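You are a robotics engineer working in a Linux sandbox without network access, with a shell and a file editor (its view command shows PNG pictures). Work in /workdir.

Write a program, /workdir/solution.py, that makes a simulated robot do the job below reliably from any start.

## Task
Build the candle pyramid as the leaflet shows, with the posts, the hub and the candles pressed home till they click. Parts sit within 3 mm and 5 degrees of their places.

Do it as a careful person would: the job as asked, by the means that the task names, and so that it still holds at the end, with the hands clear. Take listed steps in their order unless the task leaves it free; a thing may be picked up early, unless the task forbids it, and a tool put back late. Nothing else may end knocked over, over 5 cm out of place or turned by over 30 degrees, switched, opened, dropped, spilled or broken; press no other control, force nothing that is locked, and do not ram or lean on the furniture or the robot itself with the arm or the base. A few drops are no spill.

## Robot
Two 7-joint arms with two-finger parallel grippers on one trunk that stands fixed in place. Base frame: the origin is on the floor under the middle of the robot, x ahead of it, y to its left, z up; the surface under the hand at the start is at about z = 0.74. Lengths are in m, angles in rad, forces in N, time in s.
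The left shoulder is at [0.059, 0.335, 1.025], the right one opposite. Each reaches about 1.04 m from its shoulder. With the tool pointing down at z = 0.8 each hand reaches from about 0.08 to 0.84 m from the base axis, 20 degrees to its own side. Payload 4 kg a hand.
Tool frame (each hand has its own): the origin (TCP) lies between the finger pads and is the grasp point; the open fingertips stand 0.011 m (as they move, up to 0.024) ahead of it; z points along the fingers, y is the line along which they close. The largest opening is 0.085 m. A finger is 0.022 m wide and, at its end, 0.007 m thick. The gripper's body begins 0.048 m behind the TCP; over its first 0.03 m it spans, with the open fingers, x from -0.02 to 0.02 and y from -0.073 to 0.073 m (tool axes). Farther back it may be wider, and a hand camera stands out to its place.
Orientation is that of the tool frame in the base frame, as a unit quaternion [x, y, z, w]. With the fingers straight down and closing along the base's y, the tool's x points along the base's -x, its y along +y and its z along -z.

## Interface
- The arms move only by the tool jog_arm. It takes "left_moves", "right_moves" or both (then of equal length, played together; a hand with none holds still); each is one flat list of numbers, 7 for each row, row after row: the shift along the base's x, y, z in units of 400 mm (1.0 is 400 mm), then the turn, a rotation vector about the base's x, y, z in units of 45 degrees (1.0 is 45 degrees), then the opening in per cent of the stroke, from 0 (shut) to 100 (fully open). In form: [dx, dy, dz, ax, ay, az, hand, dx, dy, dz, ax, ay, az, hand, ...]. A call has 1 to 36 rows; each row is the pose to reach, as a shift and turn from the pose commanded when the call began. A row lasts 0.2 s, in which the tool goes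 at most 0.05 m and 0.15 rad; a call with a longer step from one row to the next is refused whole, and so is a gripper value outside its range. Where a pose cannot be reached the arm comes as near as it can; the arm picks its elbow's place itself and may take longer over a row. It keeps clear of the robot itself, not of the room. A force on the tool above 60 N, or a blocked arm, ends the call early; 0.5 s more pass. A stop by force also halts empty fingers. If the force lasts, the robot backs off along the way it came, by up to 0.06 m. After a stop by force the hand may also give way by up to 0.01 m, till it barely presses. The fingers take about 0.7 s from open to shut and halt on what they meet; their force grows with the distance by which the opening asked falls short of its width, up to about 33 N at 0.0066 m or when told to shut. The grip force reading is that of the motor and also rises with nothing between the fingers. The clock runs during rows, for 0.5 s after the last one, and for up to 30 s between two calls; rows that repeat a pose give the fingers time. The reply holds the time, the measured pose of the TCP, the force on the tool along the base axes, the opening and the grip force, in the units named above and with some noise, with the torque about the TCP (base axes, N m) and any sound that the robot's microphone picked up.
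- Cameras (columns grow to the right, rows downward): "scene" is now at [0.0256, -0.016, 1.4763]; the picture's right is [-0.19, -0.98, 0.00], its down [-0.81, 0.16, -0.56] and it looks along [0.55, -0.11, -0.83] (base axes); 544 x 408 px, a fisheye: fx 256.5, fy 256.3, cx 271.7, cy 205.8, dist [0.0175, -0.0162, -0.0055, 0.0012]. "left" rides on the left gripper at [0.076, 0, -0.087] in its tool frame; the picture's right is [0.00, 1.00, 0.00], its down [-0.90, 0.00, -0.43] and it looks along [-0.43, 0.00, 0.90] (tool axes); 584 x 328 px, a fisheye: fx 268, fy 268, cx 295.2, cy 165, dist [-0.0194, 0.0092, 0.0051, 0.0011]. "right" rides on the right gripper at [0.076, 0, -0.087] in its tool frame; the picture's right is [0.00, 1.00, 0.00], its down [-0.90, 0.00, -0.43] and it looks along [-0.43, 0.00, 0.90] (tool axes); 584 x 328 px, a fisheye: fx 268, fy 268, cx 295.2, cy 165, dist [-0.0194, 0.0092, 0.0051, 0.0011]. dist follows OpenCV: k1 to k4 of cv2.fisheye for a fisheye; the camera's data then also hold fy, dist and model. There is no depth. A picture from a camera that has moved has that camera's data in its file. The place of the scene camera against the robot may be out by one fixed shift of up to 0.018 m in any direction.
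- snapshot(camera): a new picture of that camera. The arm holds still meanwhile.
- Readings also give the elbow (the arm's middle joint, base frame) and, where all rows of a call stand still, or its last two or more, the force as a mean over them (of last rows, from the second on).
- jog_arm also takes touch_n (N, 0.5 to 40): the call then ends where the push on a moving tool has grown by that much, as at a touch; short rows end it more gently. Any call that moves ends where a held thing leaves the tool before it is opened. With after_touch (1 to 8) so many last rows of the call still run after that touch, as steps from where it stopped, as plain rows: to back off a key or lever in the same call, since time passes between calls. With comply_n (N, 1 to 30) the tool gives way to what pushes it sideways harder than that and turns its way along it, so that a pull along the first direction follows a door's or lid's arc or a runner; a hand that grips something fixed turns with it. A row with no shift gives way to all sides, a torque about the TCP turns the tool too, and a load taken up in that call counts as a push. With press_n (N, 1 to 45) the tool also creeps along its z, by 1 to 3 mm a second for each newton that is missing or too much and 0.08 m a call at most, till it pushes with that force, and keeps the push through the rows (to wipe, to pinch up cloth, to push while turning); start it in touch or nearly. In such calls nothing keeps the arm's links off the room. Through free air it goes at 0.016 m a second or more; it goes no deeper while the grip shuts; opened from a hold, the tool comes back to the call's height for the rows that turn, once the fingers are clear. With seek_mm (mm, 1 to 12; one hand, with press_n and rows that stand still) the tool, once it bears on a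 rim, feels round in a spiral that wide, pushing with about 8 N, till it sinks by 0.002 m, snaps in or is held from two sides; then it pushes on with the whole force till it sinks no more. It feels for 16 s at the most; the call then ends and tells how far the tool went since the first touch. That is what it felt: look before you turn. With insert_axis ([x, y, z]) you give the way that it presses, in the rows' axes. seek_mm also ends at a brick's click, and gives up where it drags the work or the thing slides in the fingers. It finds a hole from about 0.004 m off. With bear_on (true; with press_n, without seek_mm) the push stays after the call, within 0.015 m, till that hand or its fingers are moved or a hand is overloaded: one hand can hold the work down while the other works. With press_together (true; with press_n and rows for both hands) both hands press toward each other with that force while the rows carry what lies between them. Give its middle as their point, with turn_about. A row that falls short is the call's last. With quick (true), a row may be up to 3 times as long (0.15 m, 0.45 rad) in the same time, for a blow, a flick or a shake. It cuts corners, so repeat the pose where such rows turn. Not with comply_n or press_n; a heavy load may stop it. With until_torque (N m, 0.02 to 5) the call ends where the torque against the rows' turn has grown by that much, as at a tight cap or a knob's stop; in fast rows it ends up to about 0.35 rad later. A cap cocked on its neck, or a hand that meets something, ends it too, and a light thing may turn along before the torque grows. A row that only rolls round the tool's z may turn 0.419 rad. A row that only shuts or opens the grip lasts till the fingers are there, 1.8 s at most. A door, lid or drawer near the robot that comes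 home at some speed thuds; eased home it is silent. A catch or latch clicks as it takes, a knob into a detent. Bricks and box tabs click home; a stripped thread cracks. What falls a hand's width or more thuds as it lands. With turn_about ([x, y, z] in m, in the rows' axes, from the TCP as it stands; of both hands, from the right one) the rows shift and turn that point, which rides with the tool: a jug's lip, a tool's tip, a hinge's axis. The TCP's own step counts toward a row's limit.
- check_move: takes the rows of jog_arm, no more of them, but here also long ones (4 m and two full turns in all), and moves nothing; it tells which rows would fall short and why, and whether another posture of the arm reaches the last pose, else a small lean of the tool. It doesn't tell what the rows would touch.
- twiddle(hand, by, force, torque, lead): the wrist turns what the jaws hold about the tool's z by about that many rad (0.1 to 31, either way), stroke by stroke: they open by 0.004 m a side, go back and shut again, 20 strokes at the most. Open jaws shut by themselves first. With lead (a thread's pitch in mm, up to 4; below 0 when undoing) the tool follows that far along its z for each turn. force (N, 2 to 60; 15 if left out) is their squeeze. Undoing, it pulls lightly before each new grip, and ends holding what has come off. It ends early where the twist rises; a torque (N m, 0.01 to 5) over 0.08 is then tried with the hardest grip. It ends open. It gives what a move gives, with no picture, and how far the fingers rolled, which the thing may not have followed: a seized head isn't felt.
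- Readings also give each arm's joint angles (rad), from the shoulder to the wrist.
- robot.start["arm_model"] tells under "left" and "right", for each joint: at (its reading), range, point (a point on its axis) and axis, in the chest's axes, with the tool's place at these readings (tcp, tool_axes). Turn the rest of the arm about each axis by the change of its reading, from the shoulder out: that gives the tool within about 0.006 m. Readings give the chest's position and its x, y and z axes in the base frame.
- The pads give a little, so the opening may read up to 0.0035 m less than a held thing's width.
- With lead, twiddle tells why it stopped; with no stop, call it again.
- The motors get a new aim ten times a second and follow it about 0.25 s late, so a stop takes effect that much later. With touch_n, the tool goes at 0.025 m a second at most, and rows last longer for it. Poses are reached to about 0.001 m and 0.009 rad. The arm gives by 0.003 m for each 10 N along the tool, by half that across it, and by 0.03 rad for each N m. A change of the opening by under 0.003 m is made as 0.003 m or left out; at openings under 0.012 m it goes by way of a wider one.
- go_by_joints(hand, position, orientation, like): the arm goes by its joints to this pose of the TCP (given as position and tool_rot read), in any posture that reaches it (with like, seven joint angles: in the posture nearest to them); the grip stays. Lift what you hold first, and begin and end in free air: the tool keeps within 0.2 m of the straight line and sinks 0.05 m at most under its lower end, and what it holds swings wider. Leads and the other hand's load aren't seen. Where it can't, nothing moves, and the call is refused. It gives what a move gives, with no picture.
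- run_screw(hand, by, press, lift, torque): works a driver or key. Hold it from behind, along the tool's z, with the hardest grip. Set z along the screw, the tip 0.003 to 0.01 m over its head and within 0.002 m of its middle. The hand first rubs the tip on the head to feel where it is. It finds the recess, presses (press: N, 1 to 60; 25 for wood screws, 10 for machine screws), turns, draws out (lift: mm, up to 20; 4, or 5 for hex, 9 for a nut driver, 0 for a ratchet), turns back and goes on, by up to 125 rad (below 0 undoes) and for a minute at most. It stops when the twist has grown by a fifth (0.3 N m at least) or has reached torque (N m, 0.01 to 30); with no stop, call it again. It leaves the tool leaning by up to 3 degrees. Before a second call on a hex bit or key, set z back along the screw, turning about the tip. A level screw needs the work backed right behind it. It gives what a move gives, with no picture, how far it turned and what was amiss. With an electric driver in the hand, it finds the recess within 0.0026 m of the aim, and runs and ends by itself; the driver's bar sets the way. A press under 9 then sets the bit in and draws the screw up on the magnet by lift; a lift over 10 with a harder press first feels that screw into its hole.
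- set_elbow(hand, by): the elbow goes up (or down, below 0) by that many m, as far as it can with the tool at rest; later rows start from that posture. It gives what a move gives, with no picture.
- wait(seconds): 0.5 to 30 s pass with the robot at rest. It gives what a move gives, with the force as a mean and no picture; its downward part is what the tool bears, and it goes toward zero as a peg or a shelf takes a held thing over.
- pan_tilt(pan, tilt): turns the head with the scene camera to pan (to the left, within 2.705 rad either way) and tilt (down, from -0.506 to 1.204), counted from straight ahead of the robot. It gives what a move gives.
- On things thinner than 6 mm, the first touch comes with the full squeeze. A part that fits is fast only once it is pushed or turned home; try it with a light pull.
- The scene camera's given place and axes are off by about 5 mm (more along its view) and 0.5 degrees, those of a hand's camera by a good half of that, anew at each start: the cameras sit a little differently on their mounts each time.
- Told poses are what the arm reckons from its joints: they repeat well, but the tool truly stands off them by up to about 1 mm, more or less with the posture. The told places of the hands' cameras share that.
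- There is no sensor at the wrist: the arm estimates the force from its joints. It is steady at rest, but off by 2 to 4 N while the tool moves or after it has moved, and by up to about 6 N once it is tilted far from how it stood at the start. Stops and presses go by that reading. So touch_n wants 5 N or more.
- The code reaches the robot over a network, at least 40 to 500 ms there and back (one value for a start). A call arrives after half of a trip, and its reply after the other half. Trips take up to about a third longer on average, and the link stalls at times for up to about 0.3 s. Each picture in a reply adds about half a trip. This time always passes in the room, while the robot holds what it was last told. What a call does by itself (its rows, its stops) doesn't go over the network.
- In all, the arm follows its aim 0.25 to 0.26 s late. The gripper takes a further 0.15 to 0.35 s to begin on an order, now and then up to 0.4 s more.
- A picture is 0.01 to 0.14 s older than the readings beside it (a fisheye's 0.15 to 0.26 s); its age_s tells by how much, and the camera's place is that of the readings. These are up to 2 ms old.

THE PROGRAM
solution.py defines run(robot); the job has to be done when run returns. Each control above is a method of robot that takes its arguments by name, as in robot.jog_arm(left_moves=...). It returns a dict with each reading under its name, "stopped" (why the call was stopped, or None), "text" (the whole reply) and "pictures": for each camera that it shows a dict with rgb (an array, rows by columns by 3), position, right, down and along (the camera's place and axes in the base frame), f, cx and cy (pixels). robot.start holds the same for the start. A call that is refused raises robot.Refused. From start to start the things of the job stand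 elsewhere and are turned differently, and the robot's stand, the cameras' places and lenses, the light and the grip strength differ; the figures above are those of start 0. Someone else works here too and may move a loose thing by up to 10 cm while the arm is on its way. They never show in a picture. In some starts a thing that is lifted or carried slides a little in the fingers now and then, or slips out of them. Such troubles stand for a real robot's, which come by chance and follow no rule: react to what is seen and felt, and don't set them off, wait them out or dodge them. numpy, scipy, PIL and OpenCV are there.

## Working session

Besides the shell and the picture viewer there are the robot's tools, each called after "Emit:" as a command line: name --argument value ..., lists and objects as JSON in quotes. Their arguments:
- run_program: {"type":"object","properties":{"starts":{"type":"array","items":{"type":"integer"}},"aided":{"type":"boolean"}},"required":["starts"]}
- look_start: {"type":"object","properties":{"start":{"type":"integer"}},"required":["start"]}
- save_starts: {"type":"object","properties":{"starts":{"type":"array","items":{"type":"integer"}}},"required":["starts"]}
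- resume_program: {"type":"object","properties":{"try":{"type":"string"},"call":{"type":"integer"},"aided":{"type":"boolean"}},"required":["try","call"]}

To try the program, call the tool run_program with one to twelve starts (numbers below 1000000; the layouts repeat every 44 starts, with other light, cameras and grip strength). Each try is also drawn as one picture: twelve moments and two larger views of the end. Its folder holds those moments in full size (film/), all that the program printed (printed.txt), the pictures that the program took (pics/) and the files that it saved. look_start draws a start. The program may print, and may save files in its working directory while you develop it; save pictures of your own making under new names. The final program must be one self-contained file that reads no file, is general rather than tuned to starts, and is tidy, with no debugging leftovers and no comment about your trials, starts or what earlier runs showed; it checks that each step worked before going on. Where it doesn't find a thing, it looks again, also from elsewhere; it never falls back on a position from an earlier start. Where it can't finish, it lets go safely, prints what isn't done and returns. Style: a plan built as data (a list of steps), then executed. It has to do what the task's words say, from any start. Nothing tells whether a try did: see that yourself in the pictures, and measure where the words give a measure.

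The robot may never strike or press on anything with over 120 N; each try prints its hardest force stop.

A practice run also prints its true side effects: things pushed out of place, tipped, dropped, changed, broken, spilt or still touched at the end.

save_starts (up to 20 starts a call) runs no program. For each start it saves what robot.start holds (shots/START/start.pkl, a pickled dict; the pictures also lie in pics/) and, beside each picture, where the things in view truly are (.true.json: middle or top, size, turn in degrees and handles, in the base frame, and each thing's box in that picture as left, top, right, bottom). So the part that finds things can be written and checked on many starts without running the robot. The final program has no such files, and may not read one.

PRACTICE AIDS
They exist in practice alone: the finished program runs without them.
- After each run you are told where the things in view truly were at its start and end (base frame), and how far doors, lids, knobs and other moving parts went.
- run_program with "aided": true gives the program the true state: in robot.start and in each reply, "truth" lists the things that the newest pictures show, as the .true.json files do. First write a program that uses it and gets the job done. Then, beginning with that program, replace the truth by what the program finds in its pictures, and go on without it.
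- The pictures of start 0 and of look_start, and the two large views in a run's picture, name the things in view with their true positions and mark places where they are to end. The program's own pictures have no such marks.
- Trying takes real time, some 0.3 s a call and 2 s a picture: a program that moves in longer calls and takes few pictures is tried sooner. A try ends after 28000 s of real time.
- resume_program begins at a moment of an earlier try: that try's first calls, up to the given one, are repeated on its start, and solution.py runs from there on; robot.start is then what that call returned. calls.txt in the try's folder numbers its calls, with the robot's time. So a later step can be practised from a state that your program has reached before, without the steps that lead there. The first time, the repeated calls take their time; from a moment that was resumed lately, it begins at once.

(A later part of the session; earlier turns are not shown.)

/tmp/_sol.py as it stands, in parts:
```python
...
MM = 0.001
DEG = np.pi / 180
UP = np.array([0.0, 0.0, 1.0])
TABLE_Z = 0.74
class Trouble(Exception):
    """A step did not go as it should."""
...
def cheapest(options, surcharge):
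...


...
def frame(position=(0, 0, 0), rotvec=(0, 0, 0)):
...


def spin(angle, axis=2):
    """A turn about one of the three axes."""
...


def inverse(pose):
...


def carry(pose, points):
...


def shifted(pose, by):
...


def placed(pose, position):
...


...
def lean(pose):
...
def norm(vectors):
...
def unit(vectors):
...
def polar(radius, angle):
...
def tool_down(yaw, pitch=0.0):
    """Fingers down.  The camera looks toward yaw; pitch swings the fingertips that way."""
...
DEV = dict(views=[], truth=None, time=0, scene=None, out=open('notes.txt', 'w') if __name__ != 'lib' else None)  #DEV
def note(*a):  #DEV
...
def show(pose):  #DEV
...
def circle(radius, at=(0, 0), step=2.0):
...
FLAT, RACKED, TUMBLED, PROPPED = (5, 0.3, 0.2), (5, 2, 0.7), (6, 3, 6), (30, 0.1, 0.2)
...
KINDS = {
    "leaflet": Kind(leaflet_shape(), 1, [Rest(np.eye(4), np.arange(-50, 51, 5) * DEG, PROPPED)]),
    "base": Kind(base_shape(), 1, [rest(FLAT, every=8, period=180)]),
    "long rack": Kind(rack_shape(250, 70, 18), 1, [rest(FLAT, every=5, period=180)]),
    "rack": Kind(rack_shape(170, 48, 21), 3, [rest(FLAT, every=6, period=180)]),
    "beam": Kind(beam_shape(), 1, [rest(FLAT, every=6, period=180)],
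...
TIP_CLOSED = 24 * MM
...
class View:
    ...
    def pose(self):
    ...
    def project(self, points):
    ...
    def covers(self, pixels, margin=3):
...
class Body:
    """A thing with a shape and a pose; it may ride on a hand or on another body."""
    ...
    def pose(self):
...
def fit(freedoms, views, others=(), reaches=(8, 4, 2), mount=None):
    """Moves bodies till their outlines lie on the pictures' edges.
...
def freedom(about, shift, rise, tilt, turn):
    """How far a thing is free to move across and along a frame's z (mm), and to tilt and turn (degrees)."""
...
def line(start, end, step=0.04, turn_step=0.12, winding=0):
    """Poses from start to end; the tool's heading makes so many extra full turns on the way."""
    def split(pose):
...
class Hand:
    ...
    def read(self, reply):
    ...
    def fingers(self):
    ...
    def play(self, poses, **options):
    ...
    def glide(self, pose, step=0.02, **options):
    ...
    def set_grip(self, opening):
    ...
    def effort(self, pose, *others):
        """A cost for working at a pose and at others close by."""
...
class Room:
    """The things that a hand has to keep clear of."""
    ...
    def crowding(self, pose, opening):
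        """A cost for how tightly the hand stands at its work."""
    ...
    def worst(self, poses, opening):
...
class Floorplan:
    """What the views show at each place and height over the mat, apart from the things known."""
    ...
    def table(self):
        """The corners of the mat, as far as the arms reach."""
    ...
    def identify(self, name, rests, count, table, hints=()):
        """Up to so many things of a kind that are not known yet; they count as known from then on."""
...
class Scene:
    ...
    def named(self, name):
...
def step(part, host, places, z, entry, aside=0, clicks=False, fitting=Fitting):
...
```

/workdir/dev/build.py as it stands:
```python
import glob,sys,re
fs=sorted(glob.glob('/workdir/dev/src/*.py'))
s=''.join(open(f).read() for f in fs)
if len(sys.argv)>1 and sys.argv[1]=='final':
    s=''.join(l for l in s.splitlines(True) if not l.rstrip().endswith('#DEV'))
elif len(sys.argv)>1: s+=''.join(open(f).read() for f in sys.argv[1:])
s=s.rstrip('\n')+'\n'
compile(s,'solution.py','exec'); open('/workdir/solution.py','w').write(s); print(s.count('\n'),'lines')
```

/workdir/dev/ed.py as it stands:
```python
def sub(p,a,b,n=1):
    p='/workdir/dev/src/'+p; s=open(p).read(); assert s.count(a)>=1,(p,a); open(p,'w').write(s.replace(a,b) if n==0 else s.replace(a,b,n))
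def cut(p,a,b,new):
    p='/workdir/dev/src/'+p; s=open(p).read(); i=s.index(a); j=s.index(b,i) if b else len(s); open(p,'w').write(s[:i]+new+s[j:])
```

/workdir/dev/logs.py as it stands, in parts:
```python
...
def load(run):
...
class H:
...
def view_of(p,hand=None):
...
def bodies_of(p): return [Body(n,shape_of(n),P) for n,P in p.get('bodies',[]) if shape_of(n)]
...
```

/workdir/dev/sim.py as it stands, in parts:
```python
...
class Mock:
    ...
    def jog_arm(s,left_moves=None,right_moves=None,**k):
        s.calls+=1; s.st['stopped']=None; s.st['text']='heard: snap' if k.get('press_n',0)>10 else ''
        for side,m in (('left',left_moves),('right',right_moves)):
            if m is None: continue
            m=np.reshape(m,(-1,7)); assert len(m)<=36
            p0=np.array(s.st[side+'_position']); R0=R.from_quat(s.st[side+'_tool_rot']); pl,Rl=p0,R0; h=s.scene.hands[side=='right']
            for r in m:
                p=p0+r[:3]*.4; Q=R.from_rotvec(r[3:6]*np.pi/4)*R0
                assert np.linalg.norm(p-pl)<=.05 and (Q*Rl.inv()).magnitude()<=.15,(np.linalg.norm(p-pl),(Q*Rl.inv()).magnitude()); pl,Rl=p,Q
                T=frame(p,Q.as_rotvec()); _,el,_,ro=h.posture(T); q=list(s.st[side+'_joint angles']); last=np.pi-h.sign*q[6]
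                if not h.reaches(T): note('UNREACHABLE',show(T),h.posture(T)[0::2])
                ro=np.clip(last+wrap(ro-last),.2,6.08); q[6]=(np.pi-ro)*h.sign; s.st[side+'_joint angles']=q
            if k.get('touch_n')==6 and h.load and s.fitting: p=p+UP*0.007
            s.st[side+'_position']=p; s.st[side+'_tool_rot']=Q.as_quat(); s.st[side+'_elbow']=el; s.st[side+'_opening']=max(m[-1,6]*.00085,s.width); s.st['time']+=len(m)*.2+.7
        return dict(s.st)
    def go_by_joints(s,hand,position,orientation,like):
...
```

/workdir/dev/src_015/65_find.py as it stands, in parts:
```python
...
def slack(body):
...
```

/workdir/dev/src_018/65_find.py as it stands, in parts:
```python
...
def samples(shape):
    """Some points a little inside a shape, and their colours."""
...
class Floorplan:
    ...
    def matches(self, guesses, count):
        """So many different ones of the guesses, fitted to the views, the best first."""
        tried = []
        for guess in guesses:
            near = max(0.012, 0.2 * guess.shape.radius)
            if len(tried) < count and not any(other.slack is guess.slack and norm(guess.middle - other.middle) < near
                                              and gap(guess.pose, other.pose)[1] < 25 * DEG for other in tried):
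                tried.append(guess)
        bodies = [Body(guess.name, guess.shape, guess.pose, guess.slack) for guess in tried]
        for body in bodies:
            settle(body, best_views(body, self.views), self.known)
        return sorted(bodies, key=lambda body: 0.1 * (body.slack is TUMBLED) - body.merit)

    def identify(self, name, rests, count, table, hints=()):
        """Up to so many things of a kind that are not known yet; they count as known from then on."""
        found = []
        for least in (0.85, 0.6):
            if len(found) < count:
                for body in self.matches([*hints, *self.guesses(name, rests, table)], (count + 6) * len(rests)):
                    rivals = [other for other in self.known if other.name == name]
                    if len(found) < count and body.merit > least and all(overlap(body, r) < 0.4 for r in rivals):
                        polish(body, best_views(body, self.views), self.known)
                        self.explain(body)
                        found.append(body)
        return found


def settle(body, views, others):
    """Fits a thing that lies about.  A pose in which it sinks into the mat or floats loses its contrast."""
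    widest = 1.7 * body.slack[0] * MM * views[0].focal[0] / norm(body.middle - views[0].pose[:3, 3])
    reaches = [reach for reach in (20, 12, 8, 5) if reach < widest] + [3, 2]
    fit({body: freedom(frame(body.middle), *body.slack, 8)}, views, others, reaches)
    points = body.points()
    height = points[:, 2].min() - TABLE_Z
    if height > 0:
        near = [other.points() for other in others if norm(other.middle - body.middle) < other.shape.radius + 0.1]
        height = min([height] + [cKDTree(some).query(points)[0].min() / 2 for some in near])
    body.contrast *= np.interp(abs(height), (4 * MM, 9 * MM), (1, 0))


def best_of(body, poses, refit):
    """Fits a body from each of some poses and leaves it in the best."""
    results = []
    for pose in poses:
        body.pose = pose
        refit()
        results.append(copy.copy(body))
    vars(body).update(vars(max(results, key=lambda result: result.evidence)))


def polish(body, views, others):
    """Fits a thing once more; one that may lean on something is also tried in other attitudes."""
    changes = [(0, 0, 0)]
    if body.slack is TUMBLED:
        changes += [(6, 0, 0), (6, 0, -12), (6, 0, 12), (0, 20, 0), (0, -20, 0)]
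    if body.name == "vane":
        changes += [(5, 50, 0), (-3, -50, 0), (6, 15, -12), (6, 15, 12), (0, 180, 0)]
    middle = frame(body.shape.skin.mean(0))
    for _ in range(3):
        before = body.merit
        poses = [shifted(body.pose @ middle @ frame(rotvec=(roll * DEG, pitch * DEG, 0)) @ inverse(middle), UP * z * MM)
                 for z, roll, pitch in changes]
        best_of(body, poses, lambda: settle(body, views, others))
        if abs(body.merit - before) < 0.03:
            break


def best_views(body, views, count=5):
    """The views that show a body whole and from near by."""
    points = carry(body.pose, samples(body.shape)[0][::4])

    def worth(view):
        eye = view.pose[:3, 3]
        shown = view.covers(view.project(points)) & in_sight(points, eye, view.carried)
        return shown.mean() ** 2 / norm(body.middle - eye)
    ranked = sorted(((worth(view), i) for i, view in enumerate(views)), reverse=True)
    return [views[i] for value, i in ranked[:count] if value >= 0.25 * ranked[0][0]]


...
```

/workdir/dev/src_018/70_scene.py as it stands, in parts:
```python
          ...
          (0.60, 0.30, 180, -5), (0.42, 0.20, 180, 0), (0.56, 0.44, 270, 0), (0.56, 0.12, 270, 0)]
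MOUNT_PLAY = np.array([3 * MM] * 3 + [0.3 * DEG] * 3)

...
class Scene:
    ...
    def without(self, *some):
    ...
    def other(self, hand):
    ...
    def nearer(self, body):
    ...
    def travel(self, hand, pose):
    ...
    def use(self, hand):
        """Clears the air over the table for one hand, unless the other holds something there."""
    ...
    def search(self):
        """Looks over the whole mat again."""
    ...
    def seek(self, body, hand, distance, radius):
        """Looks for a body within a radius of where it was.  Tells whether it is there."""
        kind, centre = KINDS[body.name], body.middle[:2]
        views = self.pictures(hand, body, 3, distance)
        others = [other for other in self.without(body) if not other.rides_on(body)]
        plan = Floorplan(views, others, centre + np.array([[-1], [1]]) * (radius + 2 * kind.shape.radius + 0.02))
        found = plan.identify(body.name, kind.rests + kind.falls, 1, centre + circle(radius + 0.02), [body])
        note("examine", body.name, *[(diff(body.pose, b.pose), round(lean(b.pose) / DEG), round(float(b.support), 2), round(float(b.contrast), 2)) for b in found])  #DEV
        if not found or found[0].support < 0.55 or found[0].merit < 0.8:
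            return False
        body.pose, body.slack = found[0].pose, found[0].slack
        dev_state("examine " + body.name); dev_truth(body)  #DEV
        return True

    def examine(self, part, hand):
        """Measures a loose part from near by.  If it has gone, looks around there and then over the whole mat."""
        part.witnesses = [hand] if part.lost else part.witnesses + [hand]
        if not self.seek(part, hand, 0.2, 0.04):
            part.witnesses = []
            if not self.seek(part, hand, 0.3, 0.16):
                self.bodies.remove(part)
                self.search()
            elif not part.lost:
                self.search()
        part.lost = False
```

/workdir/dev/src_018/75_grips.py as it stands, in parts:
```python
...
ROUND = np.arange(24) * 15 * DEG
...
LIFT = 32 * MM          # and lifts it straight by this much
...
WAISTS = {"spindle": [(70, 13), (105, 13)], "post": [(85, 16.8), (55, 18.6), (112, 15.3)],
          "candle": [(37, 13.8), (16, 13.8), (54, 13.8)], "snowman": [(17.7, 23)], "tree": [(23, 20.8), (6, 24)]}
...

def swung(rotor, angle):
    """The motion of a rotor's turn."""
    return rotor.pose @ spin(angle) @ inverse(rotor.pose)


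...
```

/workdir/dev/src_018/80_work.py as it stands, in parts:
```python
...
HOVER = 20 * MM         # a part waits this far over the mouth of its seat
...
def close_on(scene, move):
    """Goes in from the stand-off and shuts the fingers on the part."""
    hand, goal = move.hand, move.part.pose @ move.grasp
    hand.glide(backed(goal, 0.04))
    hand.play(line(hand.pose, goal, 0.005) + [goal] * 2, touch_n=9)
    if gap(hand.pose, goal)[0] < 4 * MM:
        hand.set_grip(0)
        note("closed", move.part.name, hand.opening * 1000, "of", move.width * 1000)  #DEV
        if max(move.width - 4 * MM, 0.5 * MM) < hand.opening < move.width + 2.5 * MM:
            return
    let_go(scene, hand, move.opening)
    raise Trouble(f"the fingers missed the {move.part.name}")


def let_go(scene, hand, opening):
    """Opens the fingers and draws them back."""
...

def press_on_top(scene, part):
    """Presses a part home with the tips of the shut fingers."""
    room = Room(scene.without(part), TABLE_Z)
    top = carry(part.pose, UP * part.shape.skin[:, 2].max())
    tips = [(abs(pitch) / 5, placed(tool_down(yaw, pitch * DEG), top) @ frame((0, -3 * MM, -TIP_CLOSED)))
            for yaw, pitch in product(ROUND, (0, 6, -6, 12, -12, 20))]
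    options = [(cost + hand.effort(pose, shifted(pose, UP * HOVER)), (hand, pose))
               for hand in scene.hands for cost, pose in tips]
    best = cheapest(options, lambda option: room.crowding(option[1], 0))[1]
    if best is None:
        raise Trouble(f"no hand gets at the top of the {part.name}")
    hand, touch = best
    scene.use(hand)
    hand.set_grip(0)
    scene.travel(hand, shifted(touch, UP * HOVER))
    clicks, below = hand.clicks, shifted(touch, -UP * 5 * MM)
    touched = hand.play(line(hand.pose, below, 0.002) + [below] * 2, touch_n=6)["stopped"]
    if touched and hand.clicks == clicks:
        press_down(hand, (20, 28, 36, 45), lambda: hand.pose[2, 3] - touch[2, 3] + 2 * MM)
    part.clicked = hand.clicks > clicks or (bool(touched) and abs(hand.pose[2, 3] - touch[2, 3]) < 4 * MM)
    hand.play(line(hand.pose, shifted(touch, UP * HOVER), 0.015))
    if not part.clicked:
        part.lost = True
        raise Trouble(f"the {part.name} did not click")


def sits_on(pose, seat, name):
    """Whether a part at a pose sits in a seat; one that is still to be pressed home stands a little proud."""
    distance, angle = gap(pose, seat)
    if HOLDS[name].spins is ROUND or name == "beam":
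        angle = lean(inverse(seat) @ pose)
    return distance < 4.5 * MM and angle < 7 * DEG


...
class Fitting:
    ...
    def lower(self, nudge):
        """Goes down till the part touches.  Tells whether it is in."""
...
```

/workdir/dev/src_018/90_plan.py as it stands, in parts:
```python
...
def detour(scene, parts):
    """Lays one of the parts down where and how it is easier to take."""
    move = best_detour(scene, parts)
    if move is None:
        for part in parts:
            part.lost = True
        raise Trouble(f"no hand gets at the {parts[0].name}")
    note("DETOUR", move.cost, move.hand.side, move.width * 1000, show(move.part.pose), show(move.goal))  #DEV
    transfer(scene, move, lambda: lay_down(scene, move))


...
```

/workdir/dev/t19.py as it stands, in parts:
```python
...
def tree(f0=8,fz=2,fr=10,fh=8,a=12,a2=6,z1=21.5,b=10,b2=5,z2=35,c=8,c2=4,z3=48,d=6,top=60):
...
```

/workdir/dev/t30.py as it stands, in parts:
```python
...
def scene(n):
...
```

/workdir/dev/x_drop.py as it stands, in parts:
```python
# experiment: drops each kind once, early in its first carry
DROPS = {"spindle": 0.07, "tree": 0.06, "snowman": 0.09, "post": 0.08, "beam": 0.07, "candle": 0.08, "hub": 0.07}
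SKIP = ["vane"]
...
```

```bash
cd /workdir/dev; grep -n "settle(\|polish(" src/*.py *.py | head -20; python3 - <<'EOF'
from ed import *
cut('65_find.py','''        bodies = [Body(guess.name''','''    def identify''','''        bodies = [Body(guess.name, guess.shape, guess.pose, guess.slack) for guess in tried]
        for body in bodies:
            self.settle(body, best_views(body, self.views))
        return sorted(bodies, key=lambda body: 0.1 * (body.slack is TUMBLED) - body.merit)

    def novelty(self, body):
        """How much of a body shows in its colours where no known thing accounts for them."""
        points, tones = samples(body.shape)
        chances = [0]
        for view, clear, taken in zip(self.views, self.clear, self.taken):
            pixels = view.project(carry(body.pose, points))
            inside = view.covers(pixels)
            x, y = np.rint(pixels[inside]).astype(int).T
            chances += list((view.colours[tones[inside], y, x] * ~taken[tones[inside], y, x])[clear[y, x]] / 255)
        return np.mean(chances)

    def settle(self, body, views):
        """Fits a thing that lies about.

        A pose loses its contrast if it sinks into the mat, floats, or only borrows the edges of known things.
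        """
        widest = 1.7 * body.slack[0] * MM * views[0].focal[0] / norm(body.middle - views[0].pose[:3, 3])
        reaches = [reach for reach in (20, 12, 8, 5) if reach < widest] + [3, 2]
        fit({body: freedom(frame(body.middle), *body.slack, 8)}, views, self.known, reaches)
        points = body.points()
        height = points[:, 2].min() - TABLE_Z
        if height > 0:
            near = [other for other in self.known if norm(other.middle - body.middle) < other.shape.radius + 0.1]
            height = min([height] + [cKDTree(other.points()).query(points)[0].min() / 2 for other in near])
        body.contrast *= np.interp(abs(height), (4 * MM, 9 * MM), (1, 0)) * min(self.novelty(body) / 0.15, 1)

    def polish(self, body):
        """Fits a thing once more; one that may lean on something is also tried in other attitudes."""
        changes, views = [(0, 0, 0)], best_views(body, self.views)
        if body.slack is TUMBLED:
            changes += [(6, 0, 0), (6, 0, -12), (6, 0, 12), (0, 20, 0), (0, -20, 0)]
        if body.name == "vane":
            changes += [(5, 50, 0), (-3, -50, 0), (6, 15, -12), (6, 15, 12), (0, 180, 0)]
        middle = frame(body.shape.skin.mean(0))
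        tips = [(UP * z * MM, middle @ frame(rotvec=(roll * DEG, pitch * DEG, 0)) @ inverse(middle))
                for z, roll, pitch in changes]
        for _ in range(3):
            before = body.merit
            best_of(body, [shifted(body.pose @ tip, rise) for rise, tip in tips], lambda: self.settle(body, views))
            if abs(body.merit - before) < 0.03:
                break

''')
sub('65_find.py','polish(body, best_views(body, self.views), self.known)','self.polish(body)')
cut('65_find.py','def settle(body, views, others):','def best_of','')
cut('65_find.py','def polish(body, views, others):','def best_views','')
cut('70_scene.py','''        if not found or found[0].support''','''        body.pose, body.slack''','''        if not found or (found[0].merit < 0.82 and norm(found[0].middle - body.middle) > 6 * MM):
            return False
''')
cut('70_scene.py','''        if not self.seek(part, hand, 0.2, 0.04):''',None,'''        before = part.middle
        if not self.seek(part, hand, 0.2, 0.04):
            part.witnesses = []
            if not self.seek(part, hand, 0.3, 0.16):
                self.bodies.remove(part)
                self.search()
            elif not part.lost and norm(part.middle - before) > 0.02:
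                self.search()
        part.lost = False


''')
EOF
sed -n '/def seek/,$p' src/70_scene.py
```

```text
src/65_find.py:102:            settle(body, best_views(body, self.views), self.known)
src/65_find.py:113:                        polish(body, best_views(body, self.views), self.known)
src/65_find.py:119:def settle(body, views, others):
src/65_find.py:142:def polish(body, views, others):
src/65_find.py:154:        best_of(body, poses, lambda: settle(body, views, others))
t29.py:7:def settle(pitch,roll):
t29.py:13:    print(pitch,' '.join(f"{r}>{settle(pitch,r)[1]:.0f}" for r in range(-180,180,10)))
t32.py:10:b=Body('vane',KINDS['vane'].shape,frame((.27266,-.29992,.74639))@spin(80.4*DEG)@spin(-5.9*DEG,1)@spin(-75.4*DEG,0)); print(inset(tb,b.pose[:3,3])); W=best_views(b,V); settle(b,W,[]); print(b.merit,len(W))
t32.py:12:n=17; L,V,B,tb=scene(n); V=V[:16]; t=[t for t in start_truth(17) if t['name']=='fir tree' and t['centre'][0]>.8][0]; b=Body('tree',KINDS['tree'].shape,frame((*t['centre'][:2],.74))); W=best_views(b,V); settle(b,W,[x for x in B if x.name!='tree']); print(b.merit,b.seen,[show(b.pose) for b in B if b.name in('leaflet','tree')],inset(tb,b.pose[:3,3]))
t39.py:12:            flip=Body(name,f.shape,f.pose@frame((0,0,.0116),(np.pi,0,0))); settle(flip,views,plan.known[:-1])
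    def seek(self, body, hand, distance, radius):
        """Looks for a body within a radius of where it was.  Tells whether it is there."""
        kind, centre = KINDS[body.name], body.middle[:2]
        views = self.pictures(hand, body, 3, distance)
        others = [other for other in self.without(body) if not other.rides_on(body)]
        plan = Floorplan(views, others, centre + np.array([[-1], [1]]) * (radius + 2 * kind.shape.radius + 0.02))
        found = plan.identify(body.name, kind.rests + kind.falls, 1, centre + circle(radius + 0.02), [body])
        note("examine", body.name, *[(diff(body.pose, b.pose), round(lean(b.pose) / DEG), round(float(b.support), 2), round(float(b.contrast), 2)) for b in found])  #DEV
        if not found or (found[0].merit < 0.82 and norm(found[0].middle - body.middle) > 6 * MM):
            return False
        body.pose, body.slack = found[0].pose, found[0].slack
        dev_state("examine " + body.name); dev_truth(body)  #DEV
        return True

    def examine(self, part, hand):
        """Measures a loose part from near by.  If it has gone, looks around there and then over the whole mat."""
        part.witnesses = [hand] if part.lost else part.witnesses + [hand]
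        before = part.middle
        if not self.seek(part, hand, 0.2, 0.04):
            part.witnesses = []
            if not self.seek(part, hand, 0.3, 0.16):
                self.bodies.remove(part)
                self.search()
            elif not part.lost and norm(part.middle - before) > 0.02:
                self.search()
        part.lost = False
```

```bash
cd /workdir/dev; python3 - <<'EOF'
from ed import *
sub('80_work.py','''        let_go(scene, hand, move.opening)


def press_down''','''        let_go(scene, hand, move.opening)
        scene.seek(part, hand, *WIDE_LOOK)


def press_down''')
sub('70_scene.py','''MOUNT_PLAY =''','''NEAR_LOOK, WIDE_LOOK = (0.2, 0.04), (0.3, 0.16)     # the camera's distance and the radius searched
MOUNT_PLAY =''')
sub('70_scene.py','self.seek(part, hand, 0.2, 0.04)','self.seek(part, hand, *NEAR_LOOK)')
sub('70_scene.py','self.seek(part, hand, 0.3, 0.16)','self.seek(part, hand, *WIDE_LOOK)')
cut('80_work.py','def press_on_top','def sits_on','''def feel_down(scene, hand, touch):
    """Comes down with shut fingers to a pose or a little lower.  Tells whether they met something."""
    scene.use(hand)
    hand.set_grip(0)
    scene.travel(hand, shifted(touch, UP * HOVER))
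    below = shifted(touch, -UP * 5 * MM)
    return bool(hand.play(line(hand.pose, below, 0.002) + [below] * 2, touch_n=6)["stopped"])


def press_on_top(scene, part):
    """Presses a part home with the tips of the shut fingers."""
    room = Room(scene.without(part), TABLE_Z)
    top = carry(part.pose, UP * part.shape.skin[:, 2].max())
    tips = [(abs(pitch) / 5, placed(tool_down(yaw, pitch * DEG), top) @ frame((0, -3 * MM, -TIP_CLOSED)))
            for yaw, pitch in product(ROUND, (0, 6, -6, 12, -12, 20))]
    options = [(cost + hand.effort(pose, shifted(pose, UP * HOVER)), (hand, pose))
               for hand in scene.hands for cost, pose in tips]
    best = cheapest(options, lambda option: room.crowding(option[1], 0))[1]
    if best is None:
        raise Trouble(f"no hand gets at the top of the {part.name}")
    hand, touch = best
    clicks = hand.clicks
    touched = feel_down(scene, hand, touch)
    if touched and hand.clicks == clicks:
        press_down(hand, (20, 28, 36, 45), lambda: hand.pose[2, 3] - touch[2, 3] + 2 * MM)
    part.clicked = hand.clicks > clicks or (touched and abs(hand.pose[2, 3] - touch[2, 3]) < 4 * MM)
    hand.play(line(hand.pose, shifted(touch, UP * HOVER), 0.015))
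    if not part.clicked:
        part.lost = True
        raise Trouble(f"the {part.name} did not click")


def drag(scene, part):
    """Draws a part that no grip fits toward the open, under the tips of the shut fingers."""
    best = best_drag(scene, part)
    part.lost = True
    if best is None:
        raise Trouble(f"no hand gets at the {part.name}")
    hand, touch, stroke = best
    note("DRAG", part.name, hand.side, show(touch), stroke * 1000)  #DEV
    if feel_down(scene, hand, touch):
        end = shifted(hand.pose, stroke)
        hand.play([hand.pose] * 3 + line(hand.pose, end, 0.002) + [end] * 2, press_n=4, insert_axis=[0, 0, -1])
        part.pose = shifted(part.pose, stroke / 2)
    hand.glide(shifted(hand.pose, UP * LIFT), 0.008)


''')
sub('75_grips.py','''def swung(rotor, angle):''','''def ridges(part):
    """Points on top of a lying part on which a fingertip can bear."""
    if part.name in WAISTS and lean(part.pose) > 45 * DEG:
        return [carry(part.pose, UP * z * MM) + UP * width / 2 * MM for z, width in WAISTS[part.name]]
    points = part.points()
    top = points[points[:, 2] > points[:, 2].max() - 4 * MM]
    return [top[norm(top - top.mean(0)).argmin()]]


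def best_drag(scene, part):
    """The hand, the tool's pose and the stroke that draw a part farthest into the open; None if there are none.

    A round part rolls half as far as the fingertips go, so these begin as far behind its ridge as they can.
    """
    room, points, options = Room(scene.without(part), TABLE_Z), part.points(), []
    for yaw, behind in product(ROUND, np.array([19, 13, 9, 6, 4.5]) * MM):
        way = np.append(polar(1.0, yaw), 0)
        space = np.mean([room.tree.query(points + way * behind * share)[0].clip(0, 0.025) for share in (0, 0.5, 1)])
        space -= room.tree.query(points)[0].clip(0, 0.025).mean()
        for ridge, roll, flip in product(ridges(part), (4, -4, 20, -20, 35, -35), (0, np.pi)):
            pose = placed(spin(yaw) @ spin(roll * DEG, 0) @ tool_down(flip), ridge + way * (11 * MM - behind))
            touch, stroke = pose @ frame((0, 7 * MM * np.sign(pose[2, 1]), -TIP_CLOSED)), 2 * way * (behind - 1.5 * MM)
            options += [(hand.effort(touch, shifted(touch, stroke + UP * LIFT)) - 2 * space / MM, (hand, touch, stroke))
                        for hand in scene.hands if space > 0]
    return cheapest(options, lambda option: room.worst([option[1], shifted(*option[1:])], 0))[1]


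def swung(rotor, angle):''')
cut('90_plan.py','''    if move is None:
        for part in parts:''','''    note("DETOUR"''','''    if move is None:
        part = parts[0]
        return drag(scene, part) if part.witnesses else scene.examine(part, scene.nearer(part))
''')
EOF
sed -n '/^def detour/,/^def make_room/p' src/90_plan.py; cat sim2.py
```

```text
def detour(scene, parts):
    """Lays one of the parts down where and how it is easier to take."""
    move = best_detour(scene, parts)
    if move is None:
        part = parts[0]
        return drag(scene, part) if part.witnesses else scene.examine(part, scene.nearer(part))
    note("DETOUR", move.cost, move.hand.side, move.width * 1000, show(move.part.pose), show(move.goal))  #DEV
    transfer(scene, move, lambda: lay_down(scene, move))


def make_room(scene):
# rehearse the recovery of one fallen part
from lib import *
import lib, sim, det, traceback
def examine(s,part,hand):
    M=sim.M; part.witnesses=[hand] if part.lost else part.witnesses+[hand]
    s.pictures(hand,part,3)
    if not M.fitting and part is M.last:
        K=KINDS[part.name]; P=part.pose; mid=part.middle
        if part.name=='vane':
            roll=np.degrees(np.arctan2(P[2,1],P[2,2])); r=(K.rests[0] if -42<roll<25 else K.rests[1] if -132<roll<=-42 else K.rests[2]).pose; yaw=heading(P)
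        elif part.name in WAISTS and lean(P)>1: r=rest(0,*ON_SIDE[part.name]).pose; yaw=np.arctan2(P[1,2],P[0,2])
        else: r=np.eye(4); yaw=heading(P)
        P=spin(yaw)@r; part.pose=shifted(P,np.append((mid-carry(P,part.shape.middle))[:2],TABLE_Z)); M.fitting=True
    part.lost=False
Scene.examine=examine
lib.detour=sim._d
def trial(n,name,seed,keep=False):
    g=np.random.default_rng(seed); B,tb,_=pickle.load(open(f'scenes/{n}.pkl','rb')); f=f'/tmp/d{os.getpid()}.pkl'; pickle.dump(([(a,b,None) for a,b in B],tb),open(f,'wb')); s=det.load(f); M=sim.M; M.fitting=True; M.last=None
    for h in s.hands: M.st[h.side+'_position']=h.home[:3,3]; M.st[h.side+'_tool_rot']=Rotation.from_matrix(h.home[:3,:3]).as_quat()
    idx=[i for i,st in enumerate(PLAN) if st.part==name]; i=idx[-1]
    for st in PLAN[:i]:
        loose=[p for p in s.named(st.part) if not p.carrier]; p=loose[g.integers(len(loose))]; G=goals_of(s,st); p.pose=G[g.integers(len(G))]; p.ride_on(s.named(st.host)[0]); p.clicked=st.clicks
    p=[p for p in s.named(name) if not p.carrier][0]; o=p.middle[:2]; K=KINDS[name]; tree=cKDTree(np.vstack([b.points() for b in s.without(p)])); tree2=cKDTree(np.vstack([b.points()[b.points()[:,2]<.79,:2] for b in s.without(p)]))
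    ways=[w for w in K.falls if carry(w.pose,K.shape.skin)[:,2].min()<.005]
    if name in WAISTS: ways=[rest(0,*ON_SIDE[name])]
    if name=='vane': ways=K.rests[:3]
    if name=='beam': ways=[rest(0,13,0,90)]
    if name=='hub': ways=[rest(0,33,155)]
    for k in range(3000):
        P=spin(g.uniform(0,6.28))@ways[g.integers(len(ways))].pose; c=o+unit(s.base.middle[:2]-o)*g.uniform(.03,.12)+g.normal(0,.04+k*2e-5,2)
        p.pose=shifted(P,np.append(c-carry(P,K.shape.middle)[:2],TABLE_Z))
        if tree2.query(p.points()[:,:2])[0].min()>.006 and inset(tb,c)>.04: break
    p.lost=True; out=f'/tmp/s2_{os.getpid()}.txt'; DEV['out']=open(out,'w'); t0=time.time(); left=len(open_steps(s)); res='ok'; start=p.pose
    try: persist(s,lambda:next_step(s,left))
    except Trouble as t: res='FAIL '+str(t)
    DEV['out'].close(); L=[]
    for l in open(out):
        w=l.split()
        if w[1]=='PLAN': L.append(f"{float(w[3]):.0f}{w[4][0]}" if len(w)>3 else '-')
        elif w[1] in('TURN','DETOUR'): L.append(w[1][0]+f"{float(w[2]):.0f}")
        elif w[1]=='TROUBLE': L.append('['+' '.join(w[2:6])+']')
        elif w[1]=='UNREACHABLE' and L[-1:]!=['UNR']: L.append('UNR')
    print(n,name,seed,res,' '.join(L[:14]),np.round(carry(start,K.shape.middle)[:2],2),f'{time.time()-t0:.0f}s',flush=True)
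    p.pose=start if res!='ok' and not keep else p.pose
    return s,p,res
SC=(0,1,3,4,5,11,14,15,16,17,18,19)
if __name__=='__main__':
    for name in sys.argv[1].split(','):
        for seed in range(int(sys.argv[2]),int(sys.argv[3])):
            try: trial(SC[seed%12],name,seed)
            except Exception: traceback.print_exc()
```

```bash
cd /workdir/dev; python3 - <<'EOF'
s=open('sim.py').read()
s=s.replace("            if k.get('touch_n')==6 and h.load and s.fitting: p=p+UP*0.007\n","            if k.get('touch_n')==6 and h.load and s.fitting: p=p+UP*0.007\n            if k.get('touch_n')==6 and not h.load: p=p+UP*0.005; s.st['stopped']='touch'\n")
open('sim.py','w').write(s)
s=open('sim2.py').read()
s=s.replace("    p.lost=True; out=","""    if SNUG:
        ax=p.pose[:3,2 if name in WAISTS else 0]; w=unit(np.cross(UP,ax)); best=None
        for sg in (1,-1):
            for d in np.arange(0,.15,.001):
                if tree.query(p.points()+w*sg*d)[0].min()<.0022:
                    if best is None or d<abs(best): best=sg*d
                    break
        if best is None: return
        p.pose=shifted(p.pose,w*best)
    p.lost=True; out=""").replace("SC=(0,","SNUG=int(os.environ.get('SNUG',0))\nSC=(0,").replace("        elif w[1]=='TROUBLE'","        elif w[1]=='DRAG': L.append('drag%.0f'%norm(np.array(l.rsplit('[',1)[1].strip(']\\n').split(),float)))\n        elif w[1]=='TROUBLE'")
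open('sim2.py','w').write(s)
EOF
export OMP_NUM_THREADS=1 SNUG=1; (timeout 560 python3 sim2.py candle,post,vane 0 16 > /tmp/a.txt 2>&1 &); timeout 560 python3 sim2.py snowman,tree 0 12 > /tmp/b.txt 2>&1; cat /tmp/a.txt /tmp/b.txt
```

```text
0 candle 0 ok 11r 11r [0.48 0.18] 2s
1 candle 1 ok - drag15 - drag23 16l [0.53 0.49] 6s
/tmp/_sol.py:2190: UserWarning: Gimbal lock detected. Setting third angle to zero since it is not possible to uniquely determine all angles.
  detour(scene, parts)
3 candle 2 ok - D7 10r [0.53 0.08] 4s
4 candle 3 ok - drag23 - D11 12l [0.5  0.33] 12s
5 candle 4 ok 13l [0.6  0.26] 1s
11 candle 5 ok - drag35 - D9 - D9 7l [0.5  0.27] 10s
14 candle 6 ok - drag23 - D12 10l [0.64 0.01] 7s
15 candle 7 ok - D8 9l 9l [0.55 0.15] 15s
16 candle 8 ok - D8 10l 10l [0.4  0.35] 10s
17 candle 9 ok - drag35 14l [0.52 0.38] 4s
18 candle 10 ok - drag35 14l [0.56 0.07] 5s
19 candle 11 ok - drag35 14l [0.41 0.14] 8s
0 candle 12 ok 14l [0.54 0.34] 2s
1 candle 13 ok 16r 16r [0.54 0.31] 2s
3 candle 14 ok 14l [0.51 0.13] 2s
4 candle 15 ok - drag15 - drag23 - D9 10l [0.55 0.22] 11s
0 post 0 ok - D7 9r 9r [0.68 0.13] 3s
1 post 1 ok 15l [0.64 0.32] 1s
3 post 2 ok - D7 9r [0.7  0.09] 5s
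4 post 3 ok - drag35 14l [0.55 0.33] 4s
5 post 4 ok - D11 11r 11r [0.71 0.12] 4s
11 post 5 ok 12l [0.65 0.3 ] 1s
14 post 6 ok - D7 10l [0.66 0.1 ] 3s
15 post 7 ok - drag35 - D13 9r [0.77 0.36] 20s
16 post 8 ok - drag35 - D8 11l [0.53 0.26] 6s
17 post 9 ok - D16 11l [0.75 0.22] 4s
18 post 10 ok - drag35 - D8 9r 9r [0.66 0.14] 5s
19 post 11 ok - D10 9l [0.6  0.16] 4s
0 post 12 ok 11r 11r [0.67 0.11] 11s
1 post 13 ok - drag35 - D9 11r 11r [0.64 0.33] 7s
3 post 14 ok 14l [0.57 0.16] 1s
4 post 15 ok 15l [0.55 0.22] 2s
0 vane 0 ok 5r [ 0.58 -0.27] 8s
1 vane 1 ok 5r [ 0.64 -0.06] 29s
3 vane 2 ok - drag35 - D11 - D9 - D9 - D6 - D6 8r T1 [ 0.48 -0.36] 30s
4 vane 3 ok - D9 5r [ 0.45 -0.24] 5s
5 vane 4 ok - drag35 - drag35 - D10 - D7 - D7 - D6 7r 7r [ 0.6  -0.49] 34s
1 snowman 1 ok - drag35 14r 14r [0.44 0.3 ] 14s
3 snowman 2 ok - drag35 - D12 11r [0.58 0.15] 13s
4 snowman 3 ok - drag35 - D11 12l [0.44 0.26] 21s
5 snowman 4 ok - D10 - T1 11r 11r [ 0.42 -0.19] 55s
11 snowman 5 ok - D15 - D7 - D7 9r 9r [0.56 0.33] 22s
14 snowman 6 ok - drag35 - D16 10l [0.64 0.33] 12s
15 snowman 7 ok 11r [ 0.52 -0.12] 3s
16 snowman 8 ok 13r 13r [0.64 0.02] 17s
17 snowman 9 ok 12l [0.57 0.22] 3s
18 snowman 10 ok 11r 11r [0.53 0.07] 29s
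19 snowman 11 ok - drag35 15l T1 12l 12l [ 0.44 -0.09] 16s
0 tree 0 ok - D13 14l 14l [0.4  0.03] 10s
1 tree 1 ok - D9 11l [0.64 0.42] 10s
3 tree 2 ok - D8 12r [0.47 0.34] 8s
4 tree 3 ok - D10 - D10 10l [0.38 0.09] 11s
5 tree 4 ok - drag35 - D12 - D12 11l [0.51 0.2 ] 10s
11 tree 5 ok - D13 10r 10r [0.51 0.27] 31s
14 tree 6 ok - D8 10r 10r [ 0.57 -0.16] 9s
15 tree 7 ok - drag35 - D11 11l 11l [0.55 0.33] 20s
16 tree 8 ok 12r 12r [0.52 0.21] 27s
17 tree 9 ok - D8 10r 10r [0.56 0.24] 13s
18 tree 10 ok - D11 - D11 11r 11r [0.53 0.23] 18s
19 tree 11 ok - D11 11l 11l [0.57 0.26] 12s
```

```bash
cd /workdir/dev; pgrep -fa "sim2?.py"; cat > t51.py <<'EOF'
from logs import *
import lib
DEV['out']=sys.stdout
def summary(B): return ' '.join(f"{b.name[:4]}:{b.merit:.2f}" for b in B)
for run in (18,19):
    L=load(run); hands={s:H(L[23]['mount'] if L[23]['hand']==s else [p for p in L[:24] if p['hand']==s][-1]['mount']) for s in('left','right')}
    V=[view_of(p,hands[p['hand']]) for p in L[:16]]; t0=time.time()
    plan=Floorplan(V); tb=plan.table()
    for name,kind in KINDS.items(): plan.identify(name,kind.rests,kind.count,tb)
    ref=bodies_of(L[24]); print(run,summary(plan.known),f'{time.time()-t0:.0f}s')
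    print('  off',[round(min(norm(b.middle-r.middle) for r in ref if r.name==b.name)*1000) for b in plan.known])
L=load(19)
for i in (219,234,248,276):
    B=bodies_of(L[i-1]); V=[view_of(q) for q in L[i-2:i+1]]; b=[b for b in B if b.name=='post' and (lean(b.pose)>.5 or b.pose[0,3]<.565 and b.pose[1,3]>.2)][0]; O=[o for o in B if o is not b]; K=KINDS['post']; c=b.middle[:2]
    for r in (.04,.16):
        plan=Floorplan(V,O,c+np.array([[-1],[1]])*(r+2*K.shape.radius+.02)); f=plan.identify('post',K.rests+K.falls,1,c+circle(r+.02),[b])
        print(i,r,c,[(x.middle,round(x.support,2),round(x.contrast,2)) for x in f])
EOF
OMP_NUM_THREADS=1 python3 t51.py
```

```text
18 leaf:1.30 base:1.33 long:1.36 rack:1.24 rack:1.01 rack:1.04 beam:1.62 hub:1.68 spin:1.00 post:1.21 post:1.11 cand:1.71 cand:1.68 cand:1.66 cand:1.64 snow:1.14 tree:1.06 tree:1.04 vane:1.66 vane:1.65 vane:1.62 vane:1.58 vane:1.52 vane:1.38 19s
  off [0, 0, 0, 0, 0, 0, 0, 0, 0, 0, 0, 0, 0, 0, 0, 0, 0, 0, 0, 0, 0, 0, 0, 0]
19 leaf:1.29 base:1.23 long:1.31 rack:1.12 rack:1.09 rack:0.85 beam:1.54 hub:1.51 spin:0.94 post:1.00 post:0.89 cand:1.54 cand:1.49 cand:1.48 cand:1.43 snow:0.96 tree:1.01 tree:0.96 vane:1.69 vane:1.66 vane:1.51 vane:1.41 vane:1.35 vane:1.30 21s
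  off [0, 1, 0, 0, 0, 0, 0, 0, 0, 0, 0, 0, 0, 0, 0, 0, 0, 0, 0, 0, 0, 0, 0, 0]
219 0.04 [0.56 0.23] [(array([0.56, 0.31, 0.75]), np.float64(0.76), np.float64(0.0))]
219 0.16 [0.56 0.23] [(array([0.47, 0.12, 0.75]), np.float64(0.78), np.float64(0.58))]
234 0.04 [0.56 0.31] [(array([0.56, 0.3 , 0.75]), np.float64(0.7), np.float64(0.0))]
234 0.16 [0.56 0.31] [(array([0.47, 0.12, 0.75]), np.float64(0.66), np.float64(0.53))]
248 0.04 [0.56 0.28] [(array([0.56, 0.29, 0.75]), np.float64(0.7), np.float64(0.0))]
248 0.16 [0.56 0.28] [(array([0.47, 0.12, 0.75]), np.float64(0.78), np.float64(0.58))]
276 0.04 [0.56 0.24] [(array([0.57, 0.24, 0.74]), np.float64(0.78), np.float64(0.0))]
276 0.16 [0.56 0.24] [(array([0.47, 0.12, 0.75]), np.float64(0.9), np.float64(0.69))]
```

```bash
cd /workdir/dev; python3 - <<'EOF'
s=open('x_drop.py').read()
s=s.replace('DROPS = {"spindle": 0.07, "tree": 0.06, "snowman": 0.09, "post": 0.08, "beam": 0.07, "candle": 0.08, "hub": 0.07}','DROPS = {"snowman": 0.09, "post": 0.08, "beam": 0.07, "candle": 0.11, "hub": 0.07}')
s+='''
_advance, DRAGGED = advance, set()
def advance(scene, step):
    for p in scene.named(step.part):
        if p.carrier is None and p.name in ("candle", "post") and lean(p.pose) > 1 and p.name not in DRAGGED and best_drag(scene, p):
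            DRAGGED.add(p.name)
            return drag(scene, p)
    _advance(scene, step)
'''
open('x_drop.py','w').write(s)
EOF
python3 build.py x_drop.py
```

```text
2292 lines
```

Emit:
run_program --starts '[1]' --aided true

```text
start 1: the program ran to its end; ended at 2128 s after 778 calls; force stops 0; side effects: none; picture: runs/020_start1/film.png
truly, at the start (base frame, m): pyramid base middle [0.565, 0.023, 0.759], turned 85.0 degrees; stage spindle middle [0.752, 0.274, 0.841], turned 83.0 degrees; snowman middle [0.403, 0.352, 0.771], turned -52.0 degrees; fir tree middle [0.65, 0.493, 0.77], turned -100.0 degrees; fir tree middle [0.424, 0.175, 0.77], turned -20.0 degrees; cross beam middle [0.373, 0.021, 0.746], turned -78.0 degrees; wooden vane middle [0.424, -0.121, 0.764], turned 0.0 degrees; wooden vane middle [0.414, -0.252, 0.76], turned 43.0 degrees; wooden vane middle [0.473, -0.347, 0.747], turned -172.0 degrees; wooden vane middle [0.628, -0.127, 0.747], turned -17.0 degrees; wooden vane middle [0.571, -0.19, 0.764], turned 0.0 degrees; wooden vane middle [0.662, -0.237, 0.747], turned 67.0 degrees; turned post middle [0.578, 0.378, 0.827], turned -83.0 degrees; turned post middle [0.585, 0.324, 0.827], turned -83.0 degrees; vane hub middle [0.459, 0.251, 0.758], turned -97.0 degrees; red candle middle [0.494, 0.502, 0.781], turned -91.0 degrees
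truly, at the end (base frame, m): pyramid base middle [0.566, 0.023, 0.759], turned 85.0 degrees; stage spindle middle [0.566, 0.023, 0.849], turned -118.0 degrees; snowman middle [0.591, 0.039, 0.805], turned 108.0 degrees; fir tree middle [0.539, 0.038, 0.804], turned -81.0 degrees; fir tree middle [0.566, -0.007, 0.804], turned 13.0 degrees; cross beam middle [0.566, 0.023, 0.905], turned -95.0 degrees; wooden vane middle [0.424, -0.121, 0.764], turned 0.0 degrees; wooden vane middle [0.414, -0.252, 0.76], turned 43.0 degrees; wooden vane middle [0.473, -0.347, 0.747], turned -172.0 degrees; wooden vane middle [0.628, -0.127, 0.747], turned -17.0 degrees; wooden vane middle [0.571, -0.19, 0.764], turned 0.0 degrees; wooden vane middle [0.662, -0.237, 0.747], turned 67.0 degrees; turned post middle [0.572, 0.091, 0.834], turned -148.0 degrees; turned post middle [0.56, -0.044, 0.834], turned -73.0 degrees; vane hub middle [0.461, 0.197, 0.758], turned -137.0 degrees; red candle middle [0.494, 0.502, 0.781], turned -91.0 degrees
solution.py:2190: UserWarning: Gimbal lock detected. Setting third angle to zero since it is not possible to uniquely determine all angles.
  detour(scene, parts)
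```

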